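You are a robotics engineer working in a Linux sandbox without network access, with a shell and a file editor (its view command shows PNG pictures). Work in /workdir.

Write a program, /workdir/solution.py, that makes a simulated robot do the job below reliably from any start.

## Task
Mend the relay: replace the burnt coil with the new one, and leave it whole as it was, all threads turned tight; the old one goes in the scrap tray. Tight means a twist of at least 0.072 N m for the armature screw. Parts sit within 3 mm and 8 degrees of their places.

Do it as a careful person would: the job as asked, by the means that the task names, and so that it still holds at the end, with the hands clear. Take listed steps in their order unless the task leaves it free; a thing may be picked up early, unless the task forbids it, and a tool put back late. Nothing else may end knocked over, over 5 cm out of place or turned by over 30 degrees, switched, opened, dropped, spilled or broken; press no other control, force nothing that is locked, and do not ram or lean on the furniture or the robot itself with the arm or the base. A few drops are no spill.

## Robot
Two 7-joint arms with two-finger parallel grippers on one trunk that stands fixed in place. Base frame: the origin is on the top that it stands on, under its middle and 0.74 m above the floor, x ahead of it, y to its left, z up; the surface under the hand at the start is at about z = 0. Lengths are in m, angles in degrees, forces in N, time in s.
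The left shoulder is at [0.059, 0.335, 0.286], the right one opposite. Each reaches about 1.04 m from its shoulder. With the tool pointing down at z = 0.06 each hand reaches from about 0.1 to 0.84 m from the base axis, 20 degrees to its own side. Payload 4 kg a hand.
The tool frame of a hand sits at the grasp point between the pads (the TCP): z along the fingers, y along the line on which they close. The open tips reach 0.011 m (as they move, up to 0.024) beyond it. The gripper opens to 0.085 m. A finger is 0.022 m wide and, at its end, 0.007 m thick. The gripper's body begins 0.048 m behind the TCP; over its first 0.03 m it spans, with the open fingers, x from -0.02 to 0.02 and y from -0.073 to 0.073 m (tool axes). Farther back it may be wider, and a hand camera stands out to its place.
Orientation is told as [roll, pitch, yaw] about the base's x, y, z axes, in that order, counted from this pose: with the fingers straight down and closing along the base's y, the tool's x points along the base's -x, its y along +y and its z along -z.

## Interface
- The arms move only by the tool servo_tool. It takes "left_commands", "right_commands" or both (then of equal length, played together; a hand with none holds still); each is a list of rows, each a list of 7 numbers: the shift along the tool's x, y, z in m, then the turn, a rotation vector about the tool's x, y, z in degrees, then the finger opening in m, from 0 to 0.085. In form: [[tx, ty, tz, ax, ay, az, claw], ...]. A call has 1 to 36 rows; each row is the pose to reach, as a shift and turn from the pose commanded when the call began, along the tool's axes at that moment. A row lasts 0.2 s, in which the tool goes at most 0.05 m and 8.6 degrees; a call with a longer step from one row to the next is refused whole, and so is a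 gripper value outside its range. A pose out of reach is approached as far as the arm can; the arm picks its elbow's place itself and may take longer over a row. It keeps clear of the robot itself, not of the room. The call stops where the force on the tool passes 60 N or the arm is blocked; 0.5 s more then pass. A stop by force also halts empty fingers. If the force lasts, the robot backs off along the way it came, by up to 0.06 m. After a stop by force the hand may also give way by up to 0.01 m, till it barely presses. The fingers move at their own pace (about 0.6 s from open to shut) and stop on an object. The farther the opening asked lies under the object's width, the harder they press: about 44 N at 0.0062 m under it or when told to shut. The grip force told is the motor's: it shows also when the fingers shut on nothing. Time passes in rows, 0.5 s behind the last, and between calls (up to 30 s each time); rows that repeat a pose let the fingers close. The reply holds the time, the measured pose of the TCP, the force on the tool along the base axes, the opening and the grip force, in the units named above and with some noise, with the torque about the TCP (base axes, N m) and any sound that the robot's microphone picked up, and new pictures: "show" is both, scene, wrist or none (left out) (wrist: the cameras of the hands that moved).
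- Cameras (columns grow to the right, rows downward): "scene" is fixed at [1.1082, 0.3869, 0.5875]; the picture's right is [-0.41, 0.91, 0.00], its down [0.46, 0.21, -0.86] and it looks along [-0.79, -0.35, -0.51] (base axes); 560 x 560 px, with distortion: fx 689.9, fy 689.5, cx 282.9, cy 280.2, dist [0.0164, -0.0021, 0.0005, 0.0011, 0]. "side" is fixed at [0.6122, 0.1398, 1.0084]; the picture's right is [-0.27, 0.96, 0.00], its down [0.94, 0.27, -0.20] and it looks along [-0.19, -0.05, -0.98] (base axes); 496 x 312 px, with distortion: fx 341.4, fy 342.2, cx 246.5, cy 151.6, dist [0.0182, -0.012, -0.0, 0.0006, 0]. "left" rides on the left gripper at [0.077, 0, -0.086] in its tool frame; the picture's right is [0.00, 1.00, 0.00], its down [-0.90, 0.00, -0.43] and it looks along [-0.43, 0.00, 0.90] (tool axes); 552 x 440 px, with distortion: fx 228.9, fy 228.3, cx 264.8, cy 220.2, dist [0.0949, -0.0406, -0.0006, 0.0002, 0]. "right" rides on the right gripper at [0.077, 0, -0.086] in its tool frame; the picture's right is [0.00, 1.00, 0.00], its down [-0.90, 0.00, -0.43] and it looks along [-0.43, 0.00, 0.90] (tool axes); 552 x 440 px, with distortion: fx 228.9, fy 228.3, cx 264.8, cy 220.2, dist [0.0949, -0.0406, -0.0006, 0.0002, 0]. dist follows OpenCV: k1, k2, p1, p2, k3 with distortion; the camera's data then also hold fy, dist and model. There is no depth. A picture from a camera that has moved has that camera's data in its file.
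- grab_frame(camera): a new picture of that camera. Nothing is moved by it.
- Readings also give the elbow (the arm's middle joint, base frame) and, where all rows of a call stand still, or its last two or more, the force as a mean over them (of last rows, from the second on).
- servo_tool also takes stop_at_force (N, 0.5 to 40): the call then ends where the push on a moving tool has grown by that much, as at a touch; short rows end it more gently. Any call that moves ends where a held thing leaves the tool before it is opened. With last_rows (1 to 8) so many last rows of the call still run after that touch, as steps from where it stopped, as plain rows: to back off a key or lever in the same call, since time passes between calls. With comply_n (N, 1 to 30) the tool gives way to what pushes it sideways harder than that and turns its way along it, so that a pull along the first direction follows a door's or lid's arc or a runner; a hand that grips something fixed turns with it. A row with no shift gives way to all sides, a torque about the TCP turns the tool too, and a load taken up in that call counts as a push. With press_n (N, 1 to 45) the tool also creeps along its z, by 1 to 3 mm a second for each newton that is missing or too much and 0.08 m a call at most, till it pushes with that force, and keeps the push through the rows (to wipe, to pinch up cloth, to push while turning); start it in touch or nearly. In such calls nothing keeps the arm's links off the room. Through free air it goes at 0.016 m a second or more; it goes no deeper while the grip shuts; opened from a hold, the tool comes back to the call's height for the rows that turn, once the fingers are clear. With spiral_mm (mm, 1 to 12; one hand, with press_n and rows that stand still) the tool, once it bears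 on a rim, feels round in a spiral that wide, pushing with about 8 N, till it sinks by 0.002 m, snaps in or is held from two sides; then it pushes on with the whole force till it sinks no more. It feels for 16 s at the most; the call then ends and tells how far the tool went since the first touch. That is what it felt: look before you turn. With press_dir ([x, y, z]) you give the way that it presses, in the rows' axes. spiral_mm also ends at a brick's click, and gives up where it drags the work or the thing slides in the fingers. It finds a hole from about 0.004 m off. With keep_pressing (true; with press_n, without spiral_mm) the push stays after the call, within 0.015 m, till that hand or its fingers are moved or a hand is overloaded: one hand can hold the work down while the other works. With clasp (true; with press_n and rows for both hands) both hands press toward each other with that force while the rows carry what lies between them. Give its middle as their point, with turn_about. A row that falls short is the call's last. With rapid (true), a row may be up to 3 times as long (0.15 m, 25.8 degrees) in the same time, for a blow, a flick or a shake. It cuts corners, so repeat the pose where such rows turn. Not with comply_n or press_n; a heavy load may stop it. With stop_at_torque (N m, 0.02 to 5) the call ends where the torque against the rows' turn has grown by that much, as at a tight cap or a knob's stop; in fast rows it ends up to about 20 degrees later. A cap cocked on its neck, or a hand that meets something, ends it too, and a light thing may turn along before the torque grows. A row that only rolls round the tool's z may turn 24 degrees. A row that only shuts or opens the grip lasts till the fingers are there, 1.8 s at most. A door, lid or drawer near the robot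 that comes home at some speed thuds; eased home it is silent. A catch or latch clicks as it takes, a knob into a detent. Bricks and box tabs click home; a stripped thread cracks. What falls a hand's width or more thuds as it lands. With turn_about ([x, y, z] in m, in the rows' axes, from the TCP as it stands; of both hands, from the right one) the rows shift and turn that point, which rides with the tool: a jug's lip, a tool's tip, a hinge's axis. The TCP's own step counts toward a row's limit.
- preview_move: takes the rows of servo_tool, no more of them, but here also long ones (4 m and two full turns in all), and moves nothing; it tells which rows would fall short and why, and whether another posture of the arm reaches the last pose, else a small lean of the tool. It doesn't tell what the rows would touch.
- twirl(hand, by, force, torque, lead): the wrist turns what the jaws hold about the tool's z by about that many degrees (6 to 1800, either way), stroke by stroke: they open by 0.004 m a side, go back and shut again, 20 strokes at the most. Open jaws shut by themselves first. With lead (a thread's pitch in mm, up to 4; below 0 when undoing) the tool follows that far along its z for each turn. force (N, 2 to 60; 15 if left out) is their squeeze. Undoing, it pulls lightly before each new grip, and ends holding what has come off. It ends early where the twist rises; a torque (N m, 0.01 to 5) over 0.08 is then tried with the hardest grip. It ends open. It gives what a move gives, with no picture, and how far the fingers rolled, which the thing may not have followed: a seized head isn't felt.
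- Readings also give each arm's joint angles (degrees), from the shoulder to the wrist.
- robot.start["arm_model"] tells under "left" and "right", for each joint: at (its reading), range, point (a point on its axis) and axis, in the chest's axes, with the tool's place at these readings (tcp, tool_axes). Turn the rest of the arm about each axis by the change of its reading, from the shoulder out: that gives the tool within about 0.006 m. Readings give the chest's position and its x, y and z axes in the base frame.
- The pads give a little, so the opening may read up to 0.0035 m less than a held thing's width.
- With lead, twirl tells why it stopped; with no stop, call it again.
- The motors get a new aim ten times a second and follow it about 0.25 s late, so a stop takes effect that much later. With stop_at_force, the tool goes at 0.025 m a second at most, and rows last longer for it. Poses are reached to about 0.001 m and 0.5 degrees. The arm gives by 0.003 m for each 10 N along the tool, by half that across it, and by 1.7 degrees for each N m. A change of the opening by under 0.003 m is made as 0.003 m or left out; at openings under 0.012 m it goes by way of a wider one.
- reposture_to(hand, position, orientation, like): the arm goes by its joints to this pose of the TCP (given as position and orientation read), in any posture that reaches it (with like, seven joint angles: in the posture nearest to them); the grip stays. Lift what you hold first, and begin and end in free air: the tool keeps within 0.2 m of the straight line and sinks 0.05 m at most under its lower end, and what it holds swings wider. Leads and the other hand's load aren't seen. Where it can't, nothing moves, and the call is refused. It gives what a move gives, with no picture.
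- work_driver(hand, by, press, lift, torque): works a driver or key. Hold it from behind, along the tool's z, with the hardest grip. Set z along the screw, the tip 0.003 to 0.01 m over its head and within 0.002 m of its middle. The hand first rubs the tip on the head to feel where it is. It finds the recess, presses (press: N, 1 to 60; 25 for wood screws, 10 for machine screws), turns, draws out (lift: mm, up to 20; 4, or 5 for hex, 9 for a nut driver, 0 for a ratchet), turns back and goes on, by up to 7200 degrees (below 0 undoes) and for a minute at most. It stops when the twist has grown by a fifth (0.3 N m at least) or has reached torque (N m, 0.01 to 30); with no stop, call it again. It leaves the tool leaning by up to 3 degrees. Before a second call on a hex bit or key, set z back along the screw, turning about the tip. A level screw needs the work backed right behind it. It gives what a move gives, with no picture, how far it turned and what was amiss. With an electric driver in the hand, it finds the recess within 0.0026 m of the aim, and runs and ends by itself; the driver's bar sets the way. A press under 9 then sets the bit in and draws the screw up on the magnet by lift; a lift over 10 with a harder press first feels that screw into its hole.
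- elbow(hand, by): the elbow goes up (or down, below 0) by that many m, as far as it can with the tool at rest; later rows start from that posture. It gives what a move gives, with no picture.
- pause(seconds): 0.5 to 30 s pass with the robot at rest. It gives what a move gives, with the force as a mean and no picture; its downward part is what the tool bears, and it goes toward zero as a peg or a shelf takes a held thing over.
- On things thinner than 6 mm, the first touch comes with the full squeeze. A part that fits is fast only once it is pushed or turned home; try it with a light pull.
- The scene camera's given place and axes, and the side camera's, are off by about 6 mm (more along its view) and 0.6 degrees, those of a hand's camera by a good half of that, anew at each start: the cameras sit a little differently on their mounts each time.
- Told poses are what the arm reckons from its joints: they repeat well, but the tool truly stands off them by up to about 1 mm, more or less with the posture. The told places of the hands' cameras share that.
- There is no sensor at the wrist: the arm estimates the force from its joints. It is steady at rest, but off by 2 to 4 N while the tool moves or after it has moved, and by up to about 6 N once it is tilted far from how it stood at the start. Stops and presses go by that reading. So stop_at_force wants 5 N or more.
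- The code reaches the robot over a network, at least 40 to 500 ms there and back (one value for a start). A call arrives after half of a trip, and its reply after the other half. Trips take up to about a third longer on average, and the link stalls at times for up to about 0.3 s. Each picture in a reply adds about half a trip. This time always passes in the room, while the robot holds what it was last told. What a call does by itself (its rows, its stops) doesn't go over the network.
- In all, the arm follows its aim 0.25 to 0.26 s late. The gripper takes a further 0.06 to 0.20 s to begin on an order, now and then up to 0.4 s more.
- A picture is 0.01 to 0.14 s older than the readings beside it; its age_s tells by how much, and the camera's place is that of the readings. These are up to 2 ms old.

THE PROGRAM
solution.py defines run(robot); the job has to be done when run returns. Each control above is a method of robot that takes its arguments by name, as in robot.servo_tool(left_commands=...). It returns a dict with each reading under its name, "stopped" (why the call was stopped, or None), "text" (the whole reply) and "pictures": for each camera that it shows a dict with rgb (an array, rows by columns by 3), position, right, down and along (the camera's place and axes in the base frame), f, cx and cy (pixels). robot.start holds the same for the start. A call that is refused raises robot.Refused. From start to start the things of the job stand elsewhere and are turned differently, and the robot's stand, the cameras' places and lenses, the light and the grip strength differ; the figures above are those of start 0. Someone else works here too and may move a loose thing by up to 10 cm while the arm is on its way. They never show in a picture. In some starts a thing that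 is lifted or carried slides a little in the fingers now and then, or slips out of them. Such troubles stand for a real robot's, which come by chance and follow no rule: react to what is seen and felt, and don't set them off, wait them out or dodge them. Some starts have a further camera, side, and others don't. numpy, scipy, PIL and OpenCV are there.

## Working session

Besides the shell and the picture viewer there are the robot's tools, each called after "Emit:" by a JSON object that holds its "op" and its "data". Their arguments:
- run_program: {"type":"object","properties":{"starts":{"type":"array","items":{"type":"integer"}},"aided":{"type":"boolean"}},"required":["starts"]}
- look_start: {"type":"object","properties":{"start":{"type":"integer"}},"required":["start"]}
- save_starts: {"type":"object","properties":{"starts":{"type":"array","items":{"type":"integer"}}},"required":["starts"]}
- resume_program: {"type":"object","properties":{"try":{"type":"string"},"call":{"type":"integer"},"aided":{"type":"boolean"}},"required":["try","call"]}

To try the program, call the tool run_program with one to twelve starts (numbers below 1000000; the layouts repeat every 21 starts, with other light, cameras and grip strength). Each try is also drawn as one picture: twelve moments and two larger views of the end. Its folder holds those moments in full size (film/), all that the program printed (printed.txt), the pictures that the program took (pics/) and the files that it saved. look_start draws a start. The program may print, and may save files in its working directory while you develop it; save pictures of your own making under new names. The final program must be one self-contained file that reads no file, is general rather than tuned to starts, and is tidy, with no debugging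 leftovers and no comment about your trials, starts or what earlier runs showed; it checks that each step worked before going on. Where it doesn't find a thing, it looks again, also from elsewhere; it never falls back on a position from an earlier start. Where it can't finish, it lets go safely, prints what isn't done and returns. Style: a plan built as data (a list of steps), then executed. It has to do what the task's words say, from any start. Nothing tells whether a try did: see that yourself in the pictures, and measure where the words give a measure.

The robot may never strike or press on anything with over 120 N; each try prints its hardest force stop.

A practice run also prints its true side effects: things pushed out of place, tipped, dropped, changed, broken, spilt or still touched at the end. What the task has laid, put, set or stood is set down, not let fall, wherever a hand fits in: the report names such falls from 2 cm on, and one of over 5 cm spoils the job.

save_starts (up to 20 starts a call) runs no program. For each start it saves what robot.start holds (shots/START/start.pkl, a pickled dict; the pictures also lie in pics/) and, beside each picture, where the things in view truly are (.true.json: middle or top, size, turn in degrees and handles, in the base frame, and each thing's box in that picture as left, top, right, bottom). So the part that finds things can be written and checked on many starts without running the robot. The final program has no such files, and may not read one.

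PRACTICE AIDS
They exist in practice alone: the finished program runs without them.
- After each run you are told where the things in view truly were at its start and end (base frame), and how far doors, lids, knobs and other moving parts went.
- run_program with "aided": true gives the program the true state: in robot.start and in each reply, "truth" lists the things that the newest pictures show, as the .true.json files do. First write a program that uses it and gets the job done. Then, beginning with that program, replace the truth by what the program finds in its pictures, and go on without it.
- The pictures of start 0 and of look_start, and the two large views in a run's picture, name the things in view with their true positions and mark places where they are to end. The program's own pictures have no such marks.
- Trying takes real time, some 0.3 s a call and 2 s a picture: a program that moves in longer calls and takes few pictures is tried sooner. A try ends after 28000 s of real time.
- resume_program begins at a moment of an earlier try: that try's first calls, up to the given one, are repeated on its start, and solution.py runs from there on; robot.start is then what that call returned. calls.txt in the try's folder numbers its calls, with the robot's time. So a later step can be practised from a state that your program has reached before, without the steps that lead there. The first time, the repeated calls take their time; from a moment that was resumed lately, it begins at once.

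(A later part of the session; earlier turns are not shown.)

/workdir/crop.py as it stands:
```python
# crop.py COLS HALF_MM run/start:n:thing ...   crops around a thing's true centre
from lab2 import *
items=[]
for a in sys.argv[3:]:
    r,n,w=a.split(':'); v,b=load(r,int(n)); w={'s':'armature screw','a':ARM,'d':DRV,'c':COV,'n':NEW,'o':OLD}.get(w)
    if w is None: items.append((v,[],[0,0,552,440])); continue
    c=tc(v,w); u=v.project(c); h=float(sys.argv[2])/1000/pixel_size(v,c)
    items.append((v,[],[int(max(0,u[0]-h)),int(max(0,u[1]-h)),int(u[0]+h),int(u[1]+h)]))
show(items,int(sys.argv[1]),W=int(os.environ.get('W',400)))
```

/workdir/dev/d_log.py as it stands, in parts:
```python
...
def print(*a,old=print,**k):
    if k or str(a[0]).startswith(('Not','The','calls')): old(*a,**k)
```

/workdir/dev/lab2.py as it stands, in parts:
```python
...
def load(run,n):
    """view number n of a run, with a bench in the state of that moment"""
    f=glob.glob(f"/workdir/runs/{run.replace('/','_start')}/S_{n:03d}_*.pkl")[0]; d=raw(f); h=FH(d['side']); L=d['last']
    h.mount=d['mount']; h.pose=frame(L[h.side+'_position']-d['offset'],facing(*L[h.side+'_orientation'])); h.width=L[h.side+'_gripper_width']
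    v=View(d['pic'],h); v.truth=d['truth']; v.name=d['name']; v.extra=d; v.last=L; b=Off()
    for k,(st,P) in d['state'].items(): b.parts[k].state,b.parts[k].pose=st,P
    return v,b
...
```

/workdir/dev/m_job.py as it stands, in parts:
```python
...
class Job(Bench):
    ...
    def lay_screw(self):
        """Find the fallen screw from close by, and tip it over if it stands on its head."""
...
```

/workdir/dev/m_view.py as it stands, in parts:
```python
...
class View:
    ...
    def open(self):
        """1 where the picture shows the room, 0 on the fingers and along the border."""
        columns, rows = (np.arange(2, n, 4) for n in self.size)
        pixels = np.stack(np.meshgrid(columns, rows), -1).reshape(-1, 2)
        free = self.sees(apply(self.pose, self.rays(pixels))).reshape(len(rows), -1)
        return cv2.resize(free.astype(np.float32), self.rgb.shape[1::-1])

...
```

```bash
cd /workdir; W=200 ./lg 047/88 385 1000 | grep "TROUBLE\|AT cross\|MOVED\|== \|tabs\|lower\|seen high" | head -70; W=552 ./py crop.py 4 45 047/88:71:n 047/88:72:n 047/88:73:n 047/88:74:n 047/88:75:n 047/88:76:n 047/88:77:n 047/88:71:f
```

```text
[400 t1004] lower new coil -0.6 [481. 309.6] q [3. 38. 0. 112. -0. 30. 1.] err [-0.56 -0.33 0.06] yaw 1.0 tilt 0/0
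[407 t1017] tabs 105_ready_coil 0.284 true side 0
[411 t1026] tabs 106_ready_coil 0.254 true side 89
[412 t1028] == set_aside
[431 t1071] lower armature -0.0 [536.2 239.7] q [3. 45. -12. 98. 14. 38. 158.] err [-0.81 -0.34 0.05] yaw 0.1 tilt 0/0
[434 t1075] == scrap_coil
[451 t1119] lower burnt coil 0.7 [324.3 -4.5] q [55. 38. 4. 110. -4. 32. -61.] err [0.14 -0.5 0.57] yaw 0.3 tilt 0/0
[454 t1124] == fit_coil
[473 t1167] lower new coil 11.7 [555.9 119.9] q [30. 46. 13. 85. -12. 51. -13.] err [-0.15 -0.1 5.37] yaw -0.1 tilt 0/1
[476 t1187] seen high 121_seen_too_high 7.035029488535017 11.302111548013375 err [-0.16 0.89 -6.33] yaw -0.9 tilt 0/0
[476 t1187] TROUBLE Retry the new coil does not go into its socket ['fit_coil:1661']
[476 t1187] == recover
[485 t1206] lower new coil -1.7 [483.5 312.2] q [20. 39. 21. 115. -22. 26. -30.] err [-3.19 -3.49 -2.] yaw 0.2 tilt 0/5
[488 t1211] == fit_coil
[507 t1255] lower new coil 0.2 [555.7 120.1] q [29. 46. 11. 86. -11. 49. -14.] err [-0.1 0.09 0.87] yaw -0.1 tilt 0/0
[511 t1262] == fit_armature
[534 t1314] lower armature -0.2 [558.1 119.9] q [14. 44. -15. 82. 12. 56. 148.] err [-0.11 -0.12 -0.12] yaw 0.2 tilt 0/0
[538 t1320] == tighten_screw
[565 t1384] TROUBLE Slipped the driver slipped from the left hand ['tighten_screw:2023', 'strokes:1978', 'gauge_tip:1906', 'travel:275', 'check_hold:210']
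[565 t1384] == recover
[566 t1386] AT cross screwdriver [0.439, 0.309, 0.015] yaw -130.0 tilt 65
[566 t1386] == tighten_screw
[588 t1469] TROUBLE Slipped the driver slipped from the right hand ['tighten_screw:2021', 'fetch_driver:1843', 'return_driver:1947', 'bring:1420', 'hover:1411', 'carry:1407', 'move:254', 'play:246', '
[588 t1469] == recover
[589 t1471] AT cross screwdriver [0.379, 0.258, 0.008] yaw -88.0 tilt 173
[590 t1473] == tighten_screw
[618 t1558] TROUBLE Slipped the driver slipped from the right hand ['tighten_screw:2021', 'fetch_driver:1852', 'travel:275', 'check_hold:210']
[618 t1558] == recover
[619 t1560] AT cross screwdriver [0.444, 0.263, 0.012] yaw -112.0 tilt 101
[620 t1562] == tighten_screw
[633 t1619] TROUBLE Retry a pose is out of the right hand's reach ['tighten_screw:2021', 'fetch_driver:1846', 'pick:1360', 'go:289', 'travel:264']
[633 t1619] == recover
[633 t1619] == tighten_screw
[633 t1619] TROUBLE Retry a pose is out of the right hand's reach ['tighten_screw:2021', 'fetch_driver:1843', 'return_driver:1943', 'pick:1360', 'go:289', 'travel:264']
[633 t1619] == recover
[633 t1619] == tighten_screw
[633 t1619] TROUBLE Retry a pose is out of the right hand's reach ['tighten_screw:2021', 'fetch_driver:1843', 'return_driver:1943', 'pick:1360', 'go:289', 'travel:264']
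[633 t1619] == recover
[633 t1619] == tighten_screw
[633 t1619] TROUBLE Retry a pose is out of the right hand's reach ['tighten_screw:2021', 'fetch_driver:1843', 'return_driver:1943', 'pick:1360', 'go:289', 'travel:264']
[633 t1619] == recover
[633 t1619] == tighten_screw
[633 t1619] TROUBLE Retry a pose is out of the right hand's reach ['tighten_screw:2021', 'fetch_driver:1843', 'return_driver:1943', 'pick:1360', 'go:289', 'travel:264']
[633 t1619] == recover
[633 t1619] == tighten_screw
[633 t1619] TROUBLE Retry a pose is out of the right hand's reach ['tighten_screw:2021', 'fetch_driver:1843', 'return_driver:1943', 'pick:1360', 'go:289', 'travel:264']
[633 t1619] == recover
[633 t1619] == tighten_screw
[633 t1619] TROUBLE Retry a pose is out of the right hand's reach ['tighten_screw:2021', 'fetch_driver:1843', 'return_driver:1943', 'pick:1360', 'go:289', 'travel:264']
[633 t1619] == recover
[633 t1619] == tighten_screw
[633 t1619] TROUBLE Retry a pose is out of the right hand's reach ['tighten_screw:2021', 'fetch_driver:1843', 'return_driver:1943', 'pick:1360', 'go:289', 'travel:264']
[633 t1619] == recover
[633 t1619] == tighten_screw
[633 t1619] TROUBLE Retry a pose is out of the right hand's reach ['tighten_screw:2021', 'fetch_driver:1843', 'return_driver:1943', 'pick:1360', 'go:289', 'travel:264']
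[633 t1619] == recover
[633 t1619] == tighten_screw
[633 t1619] TROUBLE Retry a pose is out of the right hand's reach ['tighten_screw:2021', 'fetch_driver:1843', 'return_driver:1943', 'pick:1360', 'go:289', 'travel:264']
[633 t1619] == recover
[633 t1619] == tighten_screw
[633 t1619] TROUBLE Retry a pose is out of the right hand's reach ['tighten_screw:2021', 'fetch_driver:1843', 'return_driver:1943', 'pick:1360', 'go:289', 'travel:264']
[633 t1619] == recover
[633 t1619] == tighten_screw
[633 t1619] TROUBLE Retry a pose is out of the right hand's reach ['tighten_screw:2021', 'fetch_driver:1843', 'return_driver:1943', 'pick:1360', 'go:289', 'travel:264']
[633 t1619] == recover
[633 t1619] == tighten_screw
[633 t1619] TROUBLE Retry a pose is out of the right hand's reach ['tighten_screw:2021', 'fetch_driver:1843', 'return_driver:1943', 'pick:1360', 'go:289', 'travel:264']
[633 t1619] == recover
[633 t1619] == tighten_screw
[633 t1619] TROUBLE Retry a pose is out of the right hand's reach ['tighten_screw:2021', 'fetch_driver:1843', 'return_driver:1943', 'pick:1360', 'go:289', 'travel:264']
```

View /workdir/m.png

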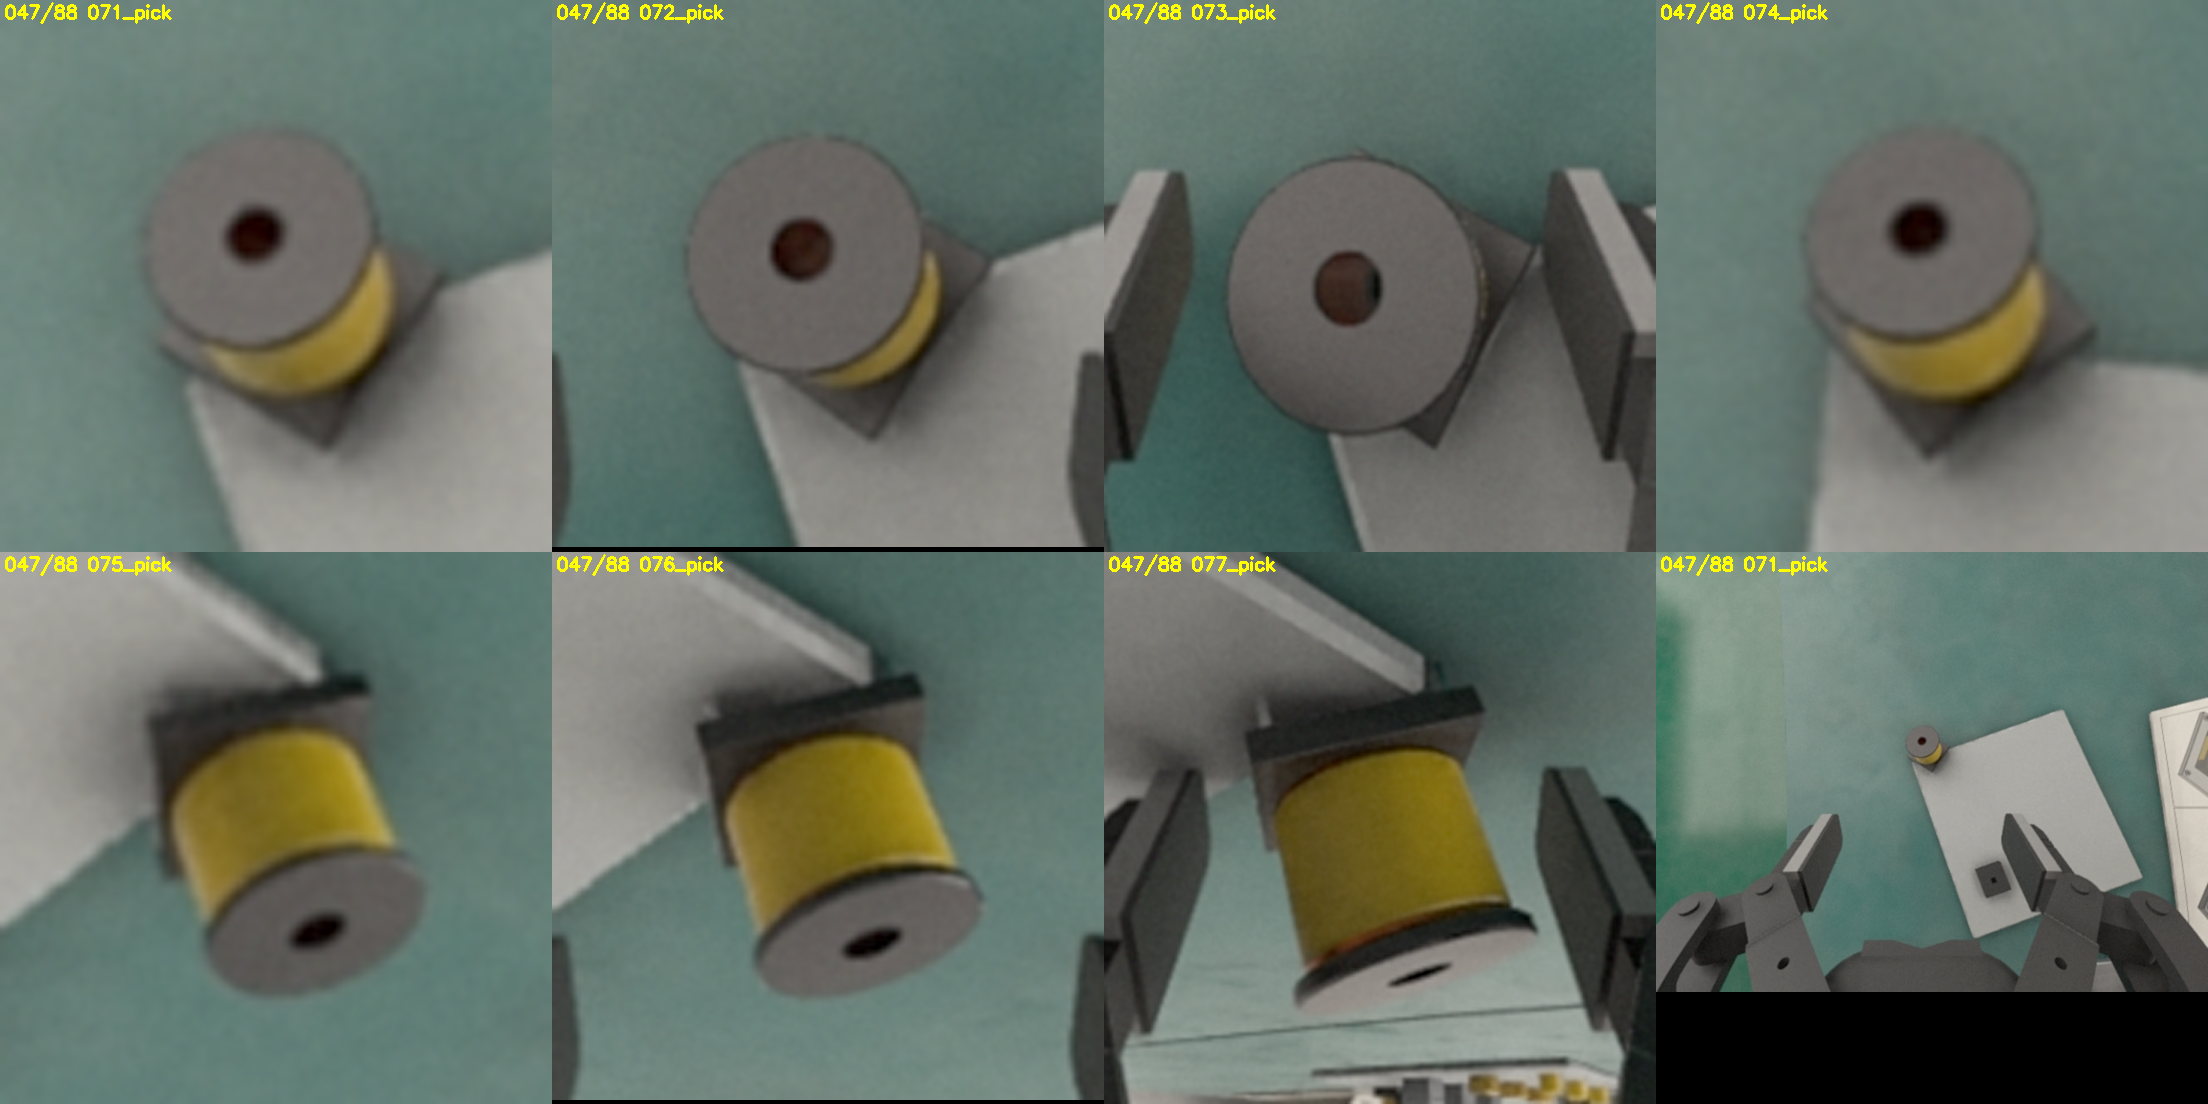

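```bash
cd /workdir; W=180 ./lg 047/80 395 900 | grep -v "peek\| side \| stroke\|== recover\|match .*\(_find\|lost\)\|tip " | head -130
```

```text
[398 t1012] match new coil parked 101_ready_coil 0.64 d [-0.46 -0.32 0.] err [-1.51 -1.37 0.38] yaw 38.1 tilt 0/0
[399 t1014] == set_aside
[402 t1024] search armature 102_find 0.81 [399.13 69.69 83.77] err [-2.87 -0.31 -0.23] yaw 1.3 tilt 0/0
[406 t1048] match armature fitted 104_pick 0.77 d [1.72 0.32 0.] err [0.24 -0.22 -0.23] yaw -0.0 tilt 0/0
[407 t1050] match armature fitted 105_pick 0.84 d [-0.45 0.16 0.] err [-0.21 -0.06 -0.23] yaw -0.2 tilt 0/0
[413 t1060] match armature fitted 106_pick 0.87 d [-0.06 -0.34 0.] err [-0.27 -0.4 -0.23] yaw 0.1 tilt 0/0
[415 t1064] close left True 0.0221 [-2.1, -1.5, 2.4] [0.1, 0.1, -0.4] q [37. 32. 0. 106. -0. 43. 144.]
[416 t1066] INHAND relay armature left [5.57 0.22 20.18] belief [5.93 0. 19.54] yaw 180.0 tilt 0 z 0.088
[418 t1069] AT relay armature [0.402, 0.07, 0.084] yaw 180.0 tilt 0
[420 t1072] TROUBLE Unscrew the screw still holds the armature ['set_aside:1566', 'lift:1559']
[421 t1075] == undo_screw
[425 t1091] match driver parked 108_pick 0.70 d [0.19 -0.18 0.] err [-0.45 1.53 -3.09] yaw 0.4 tilt 0/22
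[426 t1093] match driver parked 109_pick 0.66 d [-1.28 0.63 0.] err [-1.73 2.16 -3.09] yaw 0.2 tilt 0/22
[432 t1103] match driver parked 110_pick 0.70 d [-0.06 0.15 0.] err [-1.79 2.3 -3.09] yaw 0.3 tilt 0/22
[433 t1105] close right True 0.028 [1.7, -0.3, -0.2] [-0.2, 0.5, 159.3] q [95. 44. 0. 101. 1. 36. -116.]
[434 t1107] INHAND cross screwdriver right [21.77 1.23 11.68] belief [19.82 0. 14.86] yaw -21.0 tilt 22 z 0.025
[438 t1116] hold 111_review_hold 0.61 err [-1.37 4.05 -2.41] yaw 1.2 tilt 45/49
[445 t1130] close left True 0.0291 [-0.7, -1.1, 0.6] [41.9, 0.2, -171.9] q [-33. 20. -6. 132. -48. 55. 57.]
[446 t1132] INHAND cross screwdriver left [0.73 3.43 67.88] belief [0. 0. 67.] yaw -83.0 tilt 49 z 0.127
[482 t1221] SLIDE cross screwdriver left [-1.89 3.73 67.79] belief [-0.66 -0.01 66.65] yaw 127.0 tilt 87 z 0.197
[499 t1260] == return_driver
[510 t1291] close right True 0.028 [1.4, 0.5, 1.8] [0.0, -45.0, 98.0] q [42. 39. -6. 102. -76. 32. -62.]
[514 t1301] SLIDE cross screwdriver right [73.34 -74.94 111.53] belief [20. -0. 14.56] yaw -44.0 tilt 0 z 0.015
[514 t1301] STOPPED stopped (right hand): the held thing left the tool; the commanded pose is now the measured one
[514 t1301] TROUBLE Slipped the driver slipped from the right hand ['return_driver:1946', 'travel:275', 'check_hold:210']
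[515 t1302] AT cross screwdriver [0.123, 0.205, 0.015] yaw -44.0 tilt 0
[516 t1305] == return_driver
[520 t1316] search driver 125_find 0.57 [122.05 205.97 11.91] err [-0.95 0.97 -3.09] yaw -0.1 tilt 0/0
[528 t1334] match driver loose 127_pick 0.73 d [1.1 -0.55 0.] err [-1.14 0.17 -2.26] yaw -0.5 tilt 2/0
[529 t1339] match driver loose 128_pick 0.69 d [-0.09 0.33 0.] err [-1.23 0.5 -2.26] yaw -0.9 tilt 2/0
[535 t1349] match driver loose 129_pick 0.53 d [0.59 -0.09 0.] err [-0.64 0.42 -2.26] yaw -0.7 tilt 2/0
[536 t1351] close right True 0.0301 [0.3, 1.3, 1.6] [0.1, 27.0, -45.0] q [66. 48. -8. 101. -45. 26. 104.]
[537 t1354] INHAND cross screwdriver right [-24.8 -0.12 1.65] belief [-24.88 0. 4.56] yaw -19.0 tilt 2 z 0.043
[538 t1355] hold 130_review_hold 0.51 err [-0.95 0.38 -2.87] yaw -1.3 tilt 0/2
[544 t1367] lower driver 2.6 [18.66 144.14] q [70. 45. -12. 109. -36. 28. 113.] err [-0.97 -0.01 -1.61] yaw -1.3 tilt 0/1
[545 t1369] AT cross screwdriver [0.039, 0.137, 0.015] yaw -19.0 tilt 0
[547 t1372] match driver parked 131_release 0.72 d [-0.61 0.81 0.] err [-2.01 0.9 -3.09] yaw -1.0 tilt 0/0
[547 t1372] == ready_coil
[547 t1372] == set_aside
[552 t1388] search armature 132_find 0.82 [399.53 69.26 83.77] err [-2.47 -0.74 -0.23] yaw 1.0 tilt 0/0
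[556 t1411] match armature fitted 134_pick 0.80 d [0.33 0.51 0.] err [0.04 0.09 -0.23] yaw -0.0 tilt 0/0
[557 t1413] match armature fitted 135_pick 0.84 d [-0.11 -0.25 0.] err [-0.07 -0.17 -0.23] yaw -0.4 tilt 0/0
[563 t1423] match armature fitted 136_pick 0.87 d [-0.08 0.09 0.] err [-0.15 -0.08 -0.23] yaw -0.2 tilt 0/0
[565 t1427] close left True 0.0221 [-2.4, -2.7, -3.0] [0.1, -0.1, -0.1] q [36. 32. -1. 106. 1. 43. 143.]
[566 t1430] INHAND relay armature left [6.34 0.59 19.69] belief [6.78 0. 19.12] yaw -180.0 tilt 0 z 0.095
[568 t1433] spot armature [384.41 210.58 0.47] 0
[569 t1436] SLIDE relay armature left [-5.57 37.64 94.78] belief [6.78 0. 19.12] yaw -179.0 tilt 179 z 0.007
[569 t1436] SCREW [0.368, 0.235, 0.009] tilt 174
[569 t1436] TEXT ['heard: thud']
[569 t1436] STOPPED stopped in row 8 (left hand): the held thing left the tool; the commanded pose is now the measured one
[569 t1436] TROUBLE Slipped the armature slipped from the left hand ['set_aside:1567', 'set_down:1487', 'bring:1420', 'hover:1411', 'carry:1407', 'move:254', 'play:246', 'send:215'
[570 t1437] AT relay armature [0.402, 0.182, 0.007] yaw -179.0 tilt 180
[571 t1440] == set_aside
[573 t1450] search armature 139_find 0.69 [401.81 181.25 6.77] err [-0.19 -0.75 -0.23] yaw -0.3 tilt 180/180
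[580 t1474] match armature loose 141_pick 0.84 d [-1.17 0.47 0.] err [-2. -0.12 -0.23] yaw 0.2 tilt 180/180
[581 t1480] match armature loose 142_pick 0.85 d [0.28 -1.85 0.] err [-1.72 -1.97 -0.23] yaw 0.2 tilt 180/180
[587 t1491] match armature loose 143_pick 0.84 d [0.51 -1.69 0.] err [-1.22 -3.65 -0.23] yaw 0.2 tilt 180/180
[589 t1496] close left True 0.0696 [1.0, 1.7, 0.5] [0.1, -30.1, -88.9] q [-14. 44. -15. 128. -63. 22. -28.]
[590 t1498] INHAND relay armature left [1.72 1.37 15.99] belief [-0.81 0. 17.27] yaw -179.0 tilt 180 z 0.018
[591 t1500] REVIEW armature 144_review_hold [-1.28 -0.06 5.87] [0.25 22.63 -0.23] err [-1.38 -6.8 -4.47] yaw 0.3 tilt 157/180
[591 t1500] spot armature [384.41 204.28 11.67] 0
[592 t1502] SLIDE relay armature left [25.51 2.95 45.74] belief [-2.08 -0.06 23.14] yaw -171.0 tilt 0 z 0.007
[592 t1502] STOPPED stopped in row 6 (left hand): the held thing left the tool; the commanded pose is now the measured one
[592 t1502] TROUBLE Slipped the armature slipped from the left hand ['set_aside:1567', 'set_down:1487', 'bring:1420', 'hover:1411', 'carry:1407', 'move:254', 'play:246', 'send:215'
[593 t1504] AT relay armature [0.399, 0.202, 0.007] yaw -171.0 tilt 0
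[594 t1506] == set_aside
[597 t1513] search armature 145_find 0.77 [401.68 200.16 14.77] err [2.68 -1.84 7.77] yaw -0.2 tilt 0/0
[604 t1539] match armature loose 147_pick 0.84 d [-0.24 -0.19 0.] err [-1.04 -0.03 -0.23] yaw -0.6 tilt 0/0
[605 t1545] match armature loose 148_pick 0.87 d [0.24 -0.41 0.] err [-0.8 -0.44 -0.23] yaw -0.2 tilt 0/0
[611 t1556] match armature loose 149_pick 0.84 d [0.31 0.12 0.] err [-0.49 -0.32 -0.23] yaw -0.1 tilt 0/0
[614 t1563] close left True 0.0221 [-1.3, -1.2, -1.1] [0.1, -0.4, 9.0] q [20. 36. -0. 122. 1. 22. 150.]
[615 t1565] INHAND relay armature left [5.49 0.62 18.26] belief [5.45 0. 18.59] yaw -171.0 tilt 0 z 0.019
[616 t1566] spot armature [384.41 210.58 0.47] 0
[623 t1579] lower armature 0.2 [383.9 210.5] q [16. 35. -5. 126. 9. 19. 151.] err [-0.42 -0.59 -0.03] yaw 0.3 tilt 0/0
[624 t1581] AT relay armature [0.379, 0.211, 0.007] yaw -180.0 tilt 0
[626 t1584] match armature parked 152_release 0.84 d [-0.8 0.39 0.] err [-1.39 -0.03 -0.23] yaw 0.1 tilt 0/0
[626 t1584] == scrap_coil
[632 t1604] close left True 0.0336 [-1.3, -1.6, -3.2] [0.0, 0.0, -179.8] q [37. 35. 0. 108. -0. 37. -37.]
[633 t1606] INHAND burnt coil left [1.37 0.07 18.9] belief [-0.29 0. 19.22] yaw -180.0 tilt 0 z 0.066
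[635 t1614] match tray loose 153_scrap_coil 0.79 d [-1.34 -1.5 0.] err [-0.95 0.21 -0.65] yaw 0.3 tilt 0/0
[642 t1627] lower burnt coil 0.3 [192.1 -117.4] q [74. 41. 0. 102. -1. 38. -75.] err [-2.26 0.65 -0.02] yaw 0.2 tilt 0/0
[643 t1628] AT burnt coil [0.194, -0.118, 0.025] yaw -178.0 tilt 0
[645 t1631] match burnt coil parked 155_release 0.60 d [0.36 -0.22 0.] err [-1.6 0.58 -0.34] yaw 0.2 tilt 0/0
[645 t1631] == fit_coil
[649 t1639] match new coil parked 156_pick 0.51 d [0.33 0.5 0.] err [-1.18 -0.87 0.38] yaw 38.1 tilt 0/0
[650 t1644] match new coil parked 157_pick 0.56 d [0.04 -0.1 0.] err [-1.14 -0.97 0.38] yaw 32.2 tilt 0/0
[656 t1654] match new coil parked 158_pick 0.63 d [-0.5 -0.46 0.] err [-1.64 -1.42 0.38] yaw 32.2 tilt 0/0
[658 t1657] close left False 0.0605 [-1.7, 0.0, -1.1] [0.0, 0.0, -146.9] q [8. 40. -1. 111. 1. 30. -43.]
[658 t1657] TROUBLE Retry the grip on the new coil is not right ['fit_coil:1652', 'lift:1546', 'pick:1386']
[659 t1659] == fit_coil
[662 t1665] search new coil 159_find 0.64 [479.49 264.34 21.38] err [-0.51 -0.66 0.38] yaw -12.2 tilt 0/0
[668 t1678] match new coil loose 161_pick 0.58 d [-2.44 2.04 -8.] err [-0.89 -0.55 0.38] yaw -5.7 tilt 0/0
[669 t1684] match new coil loose 162_pick 0.67 d [-0.47 -0.02 0.1] err [-1.35 -0.57 0.48] yaw -4.3 tilt 2/0
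[672 t1690] match new coil loose 163_pick 0.78 d [0.5 -0.37 -0.24] err [-0.86 -0.95 0.24] yaw -0.4 tilt 2/0
[673 t1693] close left True 0.0352 [-1.6, -3.0, -0.9] [0.2, -0.2, 170.4] q [8. 38. -0. 110. 0. 32. 1.]
[674 t1695] INHAND coil left [0.9 -1.12 18.39] belief [0.13 0. 18.56] yaw -179.0 tilt 0 z 0.034
[675 t1696] spot new coil [480. 260.58 0.47] -45
[682 t1711] lower new coil 0.5 [480.4 260.2] q [15. 39. 10. 109. -13. 34. -30.] err [-0.89 -1.07 0.84] yaw -0.2 tilt 1/1
[683 t1712] AT coil [0.481, 0.261, 0.021] yaw -136.0 tilt 0
[685 t1715] match new coil parked 166_release 0.63 d [0.19 -0.68 0.] err [-0.81 -1.1 0.38] yaw -4.7 tilt 0/0
[689 t1725] match new coil parked 167_ready_coil 0.51 d [-0.72 -0.43 0.] err [-1.52 -1.54 0.38] yaw 0.2 tilt 0/0
[693 t1734] match new coil parked 168_ready_coil 0.76 d [0.12 -0.23 0.] err [-1.4 -1.77 0.38] yaw 1.2 tilt 0/0
[698 t1748] match new coil parked 169_pick 0.58 d [0.43 0.65 0.] err [-0.97 -1.11 0.38] yaw 0.6 tilt 0/0
[699 t1753] match new coil parked 170_pick 0.67 d [0.13 0.15 0.] err [-0.85 -0.96 0.38] yaw 0.3 tilt 0/0
[705 t1763] match new coil parked 171_pick 0.80 d [-0.76 -0.99 0.] err [-1.61 -1.94 0.38] yaw 0.8 tilt 0/0
[706 t1765] close left True 0.036 [-1.1, -1.9, -2.6] [0.1, 0.0, -135.9] q [9. 40. 0. 110. -0. 30. -53.]
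[707 t1767] INHAND coil left [1.49 0.46 5.6] belief [-1.37 0. 5.42] yaw -136.0 tilt 0 z 0.033
[717 t1788] lower new coil 4.7 [405.2 70.2] q [29. 37. -11. 108. 10. 37. -46.] err [-2.2 0.19 0.08] yaw -0.2 tilt 0/0
[718 t1806] TEXT ['the left tool went since the first touch: [-0.0007, -0.0002, -0.0006]']
[718 t1806] press 8 {'spiral_mm': 4} [404.7 69.8 58.3] [5.0, -8.8, 1.9]
[719 t1807] press 12 {} [404.5 69.9 58.2] [3.0, -7.1, 10.5]
[720 t1809] AT coil [0.406, 0.07, 0.053] yaw 180.0 tilt 0
[722 t1812] match new coil fitted 173_release 0.71 d [-0.18 -0.47 0.] err [-1.77 0.11 0.38] yaw 1.8 tilt 0/0
[722 t1812] == fit_armature
[726 t1827] match armature parked 174_pick 0.85 d [0.19 0.27 0.] err [-1.21 0.24 -0.23] yaw -0.2 tilt 0/0
[727 t1832] match armature parked 175_pick 0.86 d [0.04 -0.36 0.] err [-1.16 -0.12 -0.23] yaw 0.0 tilt 0/0
[732 t1840] match armature parked 176_pick 0.84 d [-0.04 -0.41 0.] err [-1.2 -0.53 -0.23] yaw 0.1 tilt 0/0
[735 t1847] close left True 0.0221 [1.1, -2.4, -1.8] [-0.3, -0.2, -0.3] q [18. 35. -3. 126. 4. 19. 156.]
[735 t1847] hole 176_pick 0.92 [-0.1 0.1]
[736 t1849] INHAND relay armature left [5.87 0.38 20.18] belief [6.27 0. 19.21] yaw 180.0 tilt 0 z 0.018
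[741 t1862] lower armature -0.2 [407. 70.] q [33. 32. -5. 106. 4. 42. 139.] err [-1.17 0.02 -0.44] yaw 0.1 tilt 0/0
[742 t1863] AT relay armature [0.402, 0.07, 0.084] yaw -180.0 tilt 0
[744 t1866] match armature fitted 178_release 0.81 d [0.84 -0.37 0.] err [-0.76 0.2 -0.23] yaw 0.4 tilt 0/0
[744 t1866] hole 178_release 0.97 [-0.5 0.3]
[747 t1877] search screw 179_find 0.76 [359.42 236.13 3.76] err [-4.58 2.13 -3.24] yaw 64.0 tilt 0/180
[755 t1890] match screw loose 181_lay_screw 0.74 d [-1.48 0.45 0.] err [-4.63 0.58 -3.24] yaw 79.1 tilt 0/180
[755 t1890] match screw loose 181_lay_screw 0.81 d [-0.01 -0.01 0.] err [-1.48 -1.48 -0.03] yaw -70.0 tilt 106/180
[755 t1890] search screw 181_lay_screw 0.81 [362.52 232.52 6.97] err [-1.48 -1.48 -0.03] yaw -70.0 tilt 106/180
[763 t1905] search screw 182_find 0.79 [361.61 239.58 6.97] err [-2.39 -0.42 -0.03] yaw -84.0 tilt 106/173
[771 t1918] match screw loose 184_lay_screw 0.71 d [-1.03 0.37 0.] err [-5.71 -0.49 -3.24] yaw 81.1 tilt 0/173
```

```bash
cd /workdir; W=150 ./lg 047/80 755 1300 | grep "search screw.*lay_screw\|SCREW\|TROUBLE\|STOPPED" | head -40; python - <<'E'
import pickle,glob
for f in sorted(glob.glob('/workdir/runs/047_start80/S_*lay_screw.pkl'))[:14]:
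    d=pickle.load(open(f,'rb')); print(f[-20:],d['truth'].get('armature screw'))
E
sed -n '755,762p' runs/047_start80/calls.txt | cut -c1-250
```

```text
[755 t1890] search screw 181_lay_screw 0.81 [362.52 232.52 6.97] err [-1.48 -1.48 -0.03] yaw -70.0 tilt 106/180
[771 t1918] search screw 184_lay_screw 0.80 [361.47 238.63 6.97] err [-2.53 -1.37 -0.03] yaw -84.0 tilt 106/173
[787 t1946] search screw 187_lay_screw 0.82 [362.16 245.99 6.97] err [-1.84 -1.01 -0.03] yaw -83.0 tilt 106/180
[803 t1974] search screw 190_lay_screw 0.82 [362.41 253.03 6.97] err [-1.59 -0.97 -0.03] yaw -81.0 tilt 106/180
[819 t2002] search screw 193_lay_screw 0.86 [362.17 260.99 6.97] err [-1.83 6.99 -0.03] yaw -81.0 tilt 106/180
[823 t2011] TROUBLE Retry the screw does not lie on its side ['fit_armature:1752', 'replace_screw:1690', 'lay_screw:1685']
[836 t2032] search screw 196_lay_screw 0.83 [362.27 268.39 6.97] err [-1.73 -1.61 -0.03] yaw -63.0 tilt 106/180
[852 t2059] search screw 199_lay_screw 0.83 [361.76 276.14 6.97] err [-2.24 6.14 -0.03] yaw -63.0 tilt 106/180
[868 t2087] search screw 202_lay_screw 0.84 [361.23 283.97 6.97] err [-1.77 -1.03 -0.03] yaw -43.0 tilt 106/180
[884 t2114] search screw 205_lay_screw 0.83 [361.36 291.55 6.97] err [-1.64 -1.45 -0.03] yaw -57.0 tilt 106/180
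[900 t2142] search screw 208_lay_screw 0.82 [361.59 299.15 6.97] err [-1.41 -1.85 -0.03] yaw -73.0 tilt 106/180
[904 t2150] TROUBLE Retry the screw does not lie on its side ['fit_armature:1752', 'replace_screw:1690', 'lay_screw:1685']
[917 t2171] search screw 211_lay_screw 0.83 [361.36 306.7 6.97] err [-0.64 -0.3 -0.03] yaw -58.0 tilt 106/180
[933 t2198] search screw 214_lay_screw 0.84 [361.16 314.66 6.97] err [-0.84 7.66 -0.03] yaw -43.0 tilt 106/180
[949 t2225] search screw 217_lay_screw 0.81 [361.85 322.44 6.97] err [-1.15 -1.56 -0.03] yaw -58.0 tilt 106/180
[965 t2252] search screw 220_lay_screw 0.83 [361.68 330.07 6.97] err [-1.32 -1.93 -0.03] yaw -58.0 tilt 106/180
[981 t2280] search screw 223_lay_screw 0.85 [361.95 337.2 6.97] err [-1.05 -0.8 -0.03] yaw -57.0 tilt 106/180
[985 t2288] TROUBLE Retry the screw does not lie on its side ['fit_armature:1752', 'replace_screw:1690', 'lay_screw:1685']
[998 t2309] search screw 226_lay_screw 0.83 [361.77 345.19 6.97] err [-1.23 -0.81 -0.03] yaw -58.0 tilt 106/180
[1014 t2336] search screw 229_lay_screw 0.82 [361.87 336.73 6.97] err [-1.13 -1.27 -0.03] yaw -73.0 tilt 106/180
[1030 t2363] search screw 232_lay_screw 0.84 [362.57 344.23 6.97] err [-0.43 6.23 -0.03] yaw -73.0 tilt 106/180
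[1046 t2390] search screw 235_lay_screw 0.84 [362.88 352.69 6.97] err [-0.12 14.69 -0.03] yaw -73.0 tilt 106/180
[1062 t2417] search screw 238_lay_screw 0.82 [362.12 360. 6.97] err [-0.88 -1. -0.03] yaw -57.0 tilt 106/180
[1066 t2426] TROUBLE Retry the screw does not lie on its side ['fit_armature:1752', 'replace_screw:1690', 'lay_screw:1685']
[1079 t2446] search screw 241_lay_screw 0.83 [362.4 351.82 6.97] err [-1.6 -1.18 -0.03] yaw -87.0 tilt 106/180
[1095 t2475] search screw 244_lay_screw 0.84 [362.33 359.49 6.97] err [-0.67 -1.51 -0.03] yaw -72.0 tilt 106/180
[1111 t2502] search screw 247_lay_screw 0.82 [362.39 367.23 6.97] err [-0.61 -1.77 -0.03] yaw -42.0 tilt 106/180
[1139 t2571] search screw 254_lay_screw 0.00 None 
[1155 t2602] search screw 258_lay_screw 0.00 None 
[1155 t2602] TROUBLE Retry the screw does not lie on its side ['fit_armature:1752', 'replace_screw:1690', 'lay_screw:1685']
[1171 t2635] search screw 262_lay_screw 0.00 None 
[1207 t2726] search screw 274_lay_screw 0.00 None 
[1223 t2758] search screw 278_lay_screw 0.00 None 
[1239 t2791] search screw 282_lay_screw 0.00 None 
[1255 t2822] search screw 286_lay_screw 0.00 None 
[1255 t2822] TROUBLE Retry the screw does not lie on its side ['fit_armature:1752', 'replace_screw:1690', 'lay_screw:1685']
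[1271 t2854] search screw 290_lay_screw 0.00 None 
[1287 t2886] search screw 294_lay_screw 0.00 None 
/S_181_lay_screw.pkl {'name': 'armature screw', 'centre': [0.364, 0.234, 0.007], 'size': [0.009, 0.009, 0.013], 'yaw': 85.0, 'tilt': 180, 'foot_top_z': [0.0, 0.013]}
/S_184_lay_screw.pkl {'name': 'armature screw', 'centre': [0.364, 0.24, 0.007], 'size': [0.009, 0.009, 0.013], 'yaw': 84.0, 'tilt': 173, 'foot_top_z': [0.0, 0.014]}
/S_187_lay_screw.pkl {'name': 'armature screw', 'centre': [0.364, 0.247, 0.007], 'size': [0.009, 0.009, 0.013], 'yaw': 83.0, 'tilt': 180, 'foot_top_z': [0.0, 0.013]}
/S_190_lay_screw.pkl {'name': 'armature screw', 'centre': [0.364, 0.254, 0.007], 'size': [0.009, 0.009, 0.013], 'yaw': 81.0, 'tilt': 180, 'foot_top_z': [0.0, 0.013]}
/S_193_lay_screw.pkl {'name': 'armature screw', 'centre': [0.364, 0.254, 0.007], 'size': [0.009, 0.009, 0.013], 'yaw': 81.0, 'tilt': 180, 'foot_top_z': [0.0, 0.013]}
/S_196_lay_screw.pkl {'name': 'armature screw', 'centre': [0.364, 0.27, 0.007], 'size': [0.009, 0.009, 0.013], 'yaw': 78.0, 'tilt': 180, 'foot_top_z': [0.0, 0.013]}
/S_199_lay_screw.pkl {'name': 'armature screw', 'centre': [0.364, 0.27, 0.007], 'size': [0.009, 0.009, 0.013], 'yaw': 78.0, 'tilt': 180, 'foot_top_z': [0.0, 0.013]}
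/S_202_lay_screw.pkl {'name': 'armature screw', 'centre': [0.363, 0.285, 0.007], 'size': [0.009, 0.009, 0.013], 'yaw': 73.0, 'tilt': 180, 'foot_top_z': [0.0, 0.013]}
/S_205_lay_screw.pkl {'name': 'armature screw', 'centre': [0.363, 0.293, 0.007], 'size': [0.009, 0.009, 0.013], 'yaw': 72.0, 'tilt': 180, 'foot_top_z': [0.0, 0.013]}
/S_208_lay_screw.pkl {'name': 'armature screw', 'centre': [0.363, 0.301, 0.007], 'size': [0.009, 0.009, 0.013], 'yaw': 73.0, 'tilt': 180, 'foot_top_z': [0.0, 0.013]}
/S_211_lay_screw.pkl {'name': 'armature screw', 'centre': [0.362, 0.307, 0.007], 'size': [0.009, 0.009, 0.013], 'yaw': 73.0, 'tilt': 180, 'foot_top_z': [0.0, 0.013]}
/S_214_lay_screw.pkl {'name': 'armature screw', 'centre': [0.362, 0.307, 0.007], 'size': [0.009, 0.009, 0.013], 'yaw': 73.0, 'tilt': 180, 'foot_top_z': [0.0, 0.013]}
/S_217_lay_screw.pkl {'name': 'armature screw', 'centre': [0.363, 0.324, 0.007], 'size': [0.009, 0.009, 0.013], 'yaw': 73.0, 'tilt': 180, 'foot_top_z': [0.0, 0.013]}
/S_220_lay_screw.pkl {'name': 'armature screw', 'centre': [0.363, 0.332, 0.007], 'size': [0.009, 0.009, 0.013], 'yaw': 73.0, 'tilt': 180, 'foot_top_z': [0.0, 0.013]}
755 1890.2 s servo_tool
756 1893.6 s servo_tool
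757 1895.9 s servo_tool
758 1897.7 s servo_tool
759 1899.2 s servo_tool
760 1900.8 s servo_tool
761 1902.5 s reposture_to
762 1903.7 s servo_tool
```

```bash
cd /workdir; for d in runs/0[2-4]*_start*; do [ -f $d/log.txt ] || continue; n=$(grep -c "== " $d/log.txt); a=$(grep -c "close left True 0.022" $d/log.txt); s=$(grep "SCREW\|armature slipped" $d/log.txt | head -4 | sed 's/TROUBLE Slipped the armature slipped from the left hand/SLIP/; s/  */ /g' | cut -c1-62 | tr '\n' '|'); [ -n "$s" ] && echo "${d#runs/} picks=$a $s"; done; echo; cat runs/0[2-4]*_start*/log.txt | grep -c "close left True 0.022"; ls -d runs/0[2-4]*_start* | wc -l; grep -l "== fit_cover" runs/0[2-4]*_start*/log.txt | wc -l
```

```text
027_start21 picks=0 [37 t832] SCREW [0.429, 0.067, 0.083] tilt 4|[38 t833] SCREW [0.429, 0.067, 0.083] tilt 2|
028_start21 picks=0 [37 t828] SCREW [0.42, 0.067, 0.084] tilt 5|[38 t830] SCREW [0.42, 0.067, 0.084] tilt 1|
030_start21 picks=0 [160 t1053] SCREW [0.43, 0.068, 0.084] tilt 4|[161 t1054] SCREW [0.43, 0.069, 0.084] tilt 1|[173 t1073] SCREW [0.43, 0.069, 0.083] tilt 6|
031_start49 picks=1 [353 t979] SCREW [0.447, 0.169, 0.079] tilt 98|[353 t979] SLIP ['set_aside:1325', 'set_down:1244', 'bring:120|[734 t1757] SLIP ['recover:1672', 'set_down:1244', 'bring:1200|
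031_start56 picks=4 [341 t821] SCREW [0.487, 0.208, 0.01] tilt 26|[343 t825] SCREW [0.486, 0.209, 0.03] tilt 2|[374 t888] SCREW [0.484, 0.21, 0.022] tilt 7|[376 t890] SCREW [0.483, 0.21, 0.025] tilt 2|
031_start60 picks=0 [350 t934] SCREW [0.475, 0.21, 0.016] tilt 16|[352 t938] SCREW [0.473, 0.21, 0.032] tilt 1|[371 t981] SCREW [0.474, 0.214, 0.005] tilt 58|
031_start61 picks=12 [688 t1887] SCREW [0.411, 0.215, 0.004] tilt 73|[688 t1887] SLIP ['fit_armature:1438', 'hover:1191', 'carry:11|[760 t2058] SLIP ['fit_armature:1438', 'hover:1191', 'carry:11|
032_start12 picks=22 [326 t857] SCREW [0.42, 0.07, 0.083] tilt 5|[327 t859] SCREW [0.42, 0.071, 0.083] tilt 1|[346 t895] SCREW [0.378, 0.211, 0.007] tilt 4|[470 t1140] SCREW [0.44, 0.211, 0.007] tilt 3|
032_start42 picks=0 [732 t1821] SCREW [0.425, 0.07, 0.082] tilt 6|[733 t1822] SCREW [0.425, 0.07, 0.082] tilt 0|
032_start45 picks=1 [266 t704] SCREW [0.368, 0.145, 0.008] tilt 146|[266 t704] SLIP ['set_aside:1356', 'set_down:1276', 'bring:122|
032_start54 picks=4 [251 t678] SCREW [0.425, 0.069, 0.082] tilt 4|[252 t679] SCREW [0.425, 0.07, 0.082] tilt 0|[617 t1501] SLIP ['fit_armature:1468', 'lift:1339', 'slide:302|
032_start61 picks=2 [282 t845] SCREW [0.474, 0.069, 0.083] tilt 6|[283 t847] SCREW [0.475, 0.07, 0.082] tilt 0|
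034_start12 picks=0 [71 t963] SCREW [0.427, 0.075, 0.084] tilt 5|[77 t974] SCREW [0.426, 0.072, 0.083] tilt 2|
039_start3 picks=1 [287 t719] SCREW [0.605, 0.144, 0.158] tilt 64|
041_start3 picks=0 [0 t0] SCREW [0.67, 0.114, 0.004] tilt 74|
042_start3 picks=1 [0 t0] SCREW [0.67, 0.114, 0.004] tilt 74|
043_start3 picks=8 [0 t0] SCREW [0.67, 0.114, 0.004] tilt 74|
045_start3 picks=1 [0 t0] SCREW [0.67, 0.114, 0.004] tilt 74|
046_start3 picks=1 [0 t0] SCREW [0.67, 0.114, 0.004] tilt 74|[272 t1657] SCREW [0.673, 0.111, 0.004] tilt 87|[273 t1658] SCREW [0.673, 0.11, 0.004] tilt 74|[406 t1964] SCREW [0.525, 0.07, 0.082] tilt 0|
047_start73 picks=24 [394 t1100] SCREW [0.513, 0.194, 0.005] tilt 58|
047_start80 picks=4 [569 t1436] SCREW [0.368, 0.235, 0.009] tilt 174|[569 t1436] SLIP ['set_aside:1567', 'set_down:1487', 'bring:14|[592 t1502] SLIP ['set_aside:1567', 'set_down:1487', 'bring:14|
047_start82 picks=0 [392 t1037] SCREW [0.526, -0.015, 0.004] tilt 74|

153
103
39
```

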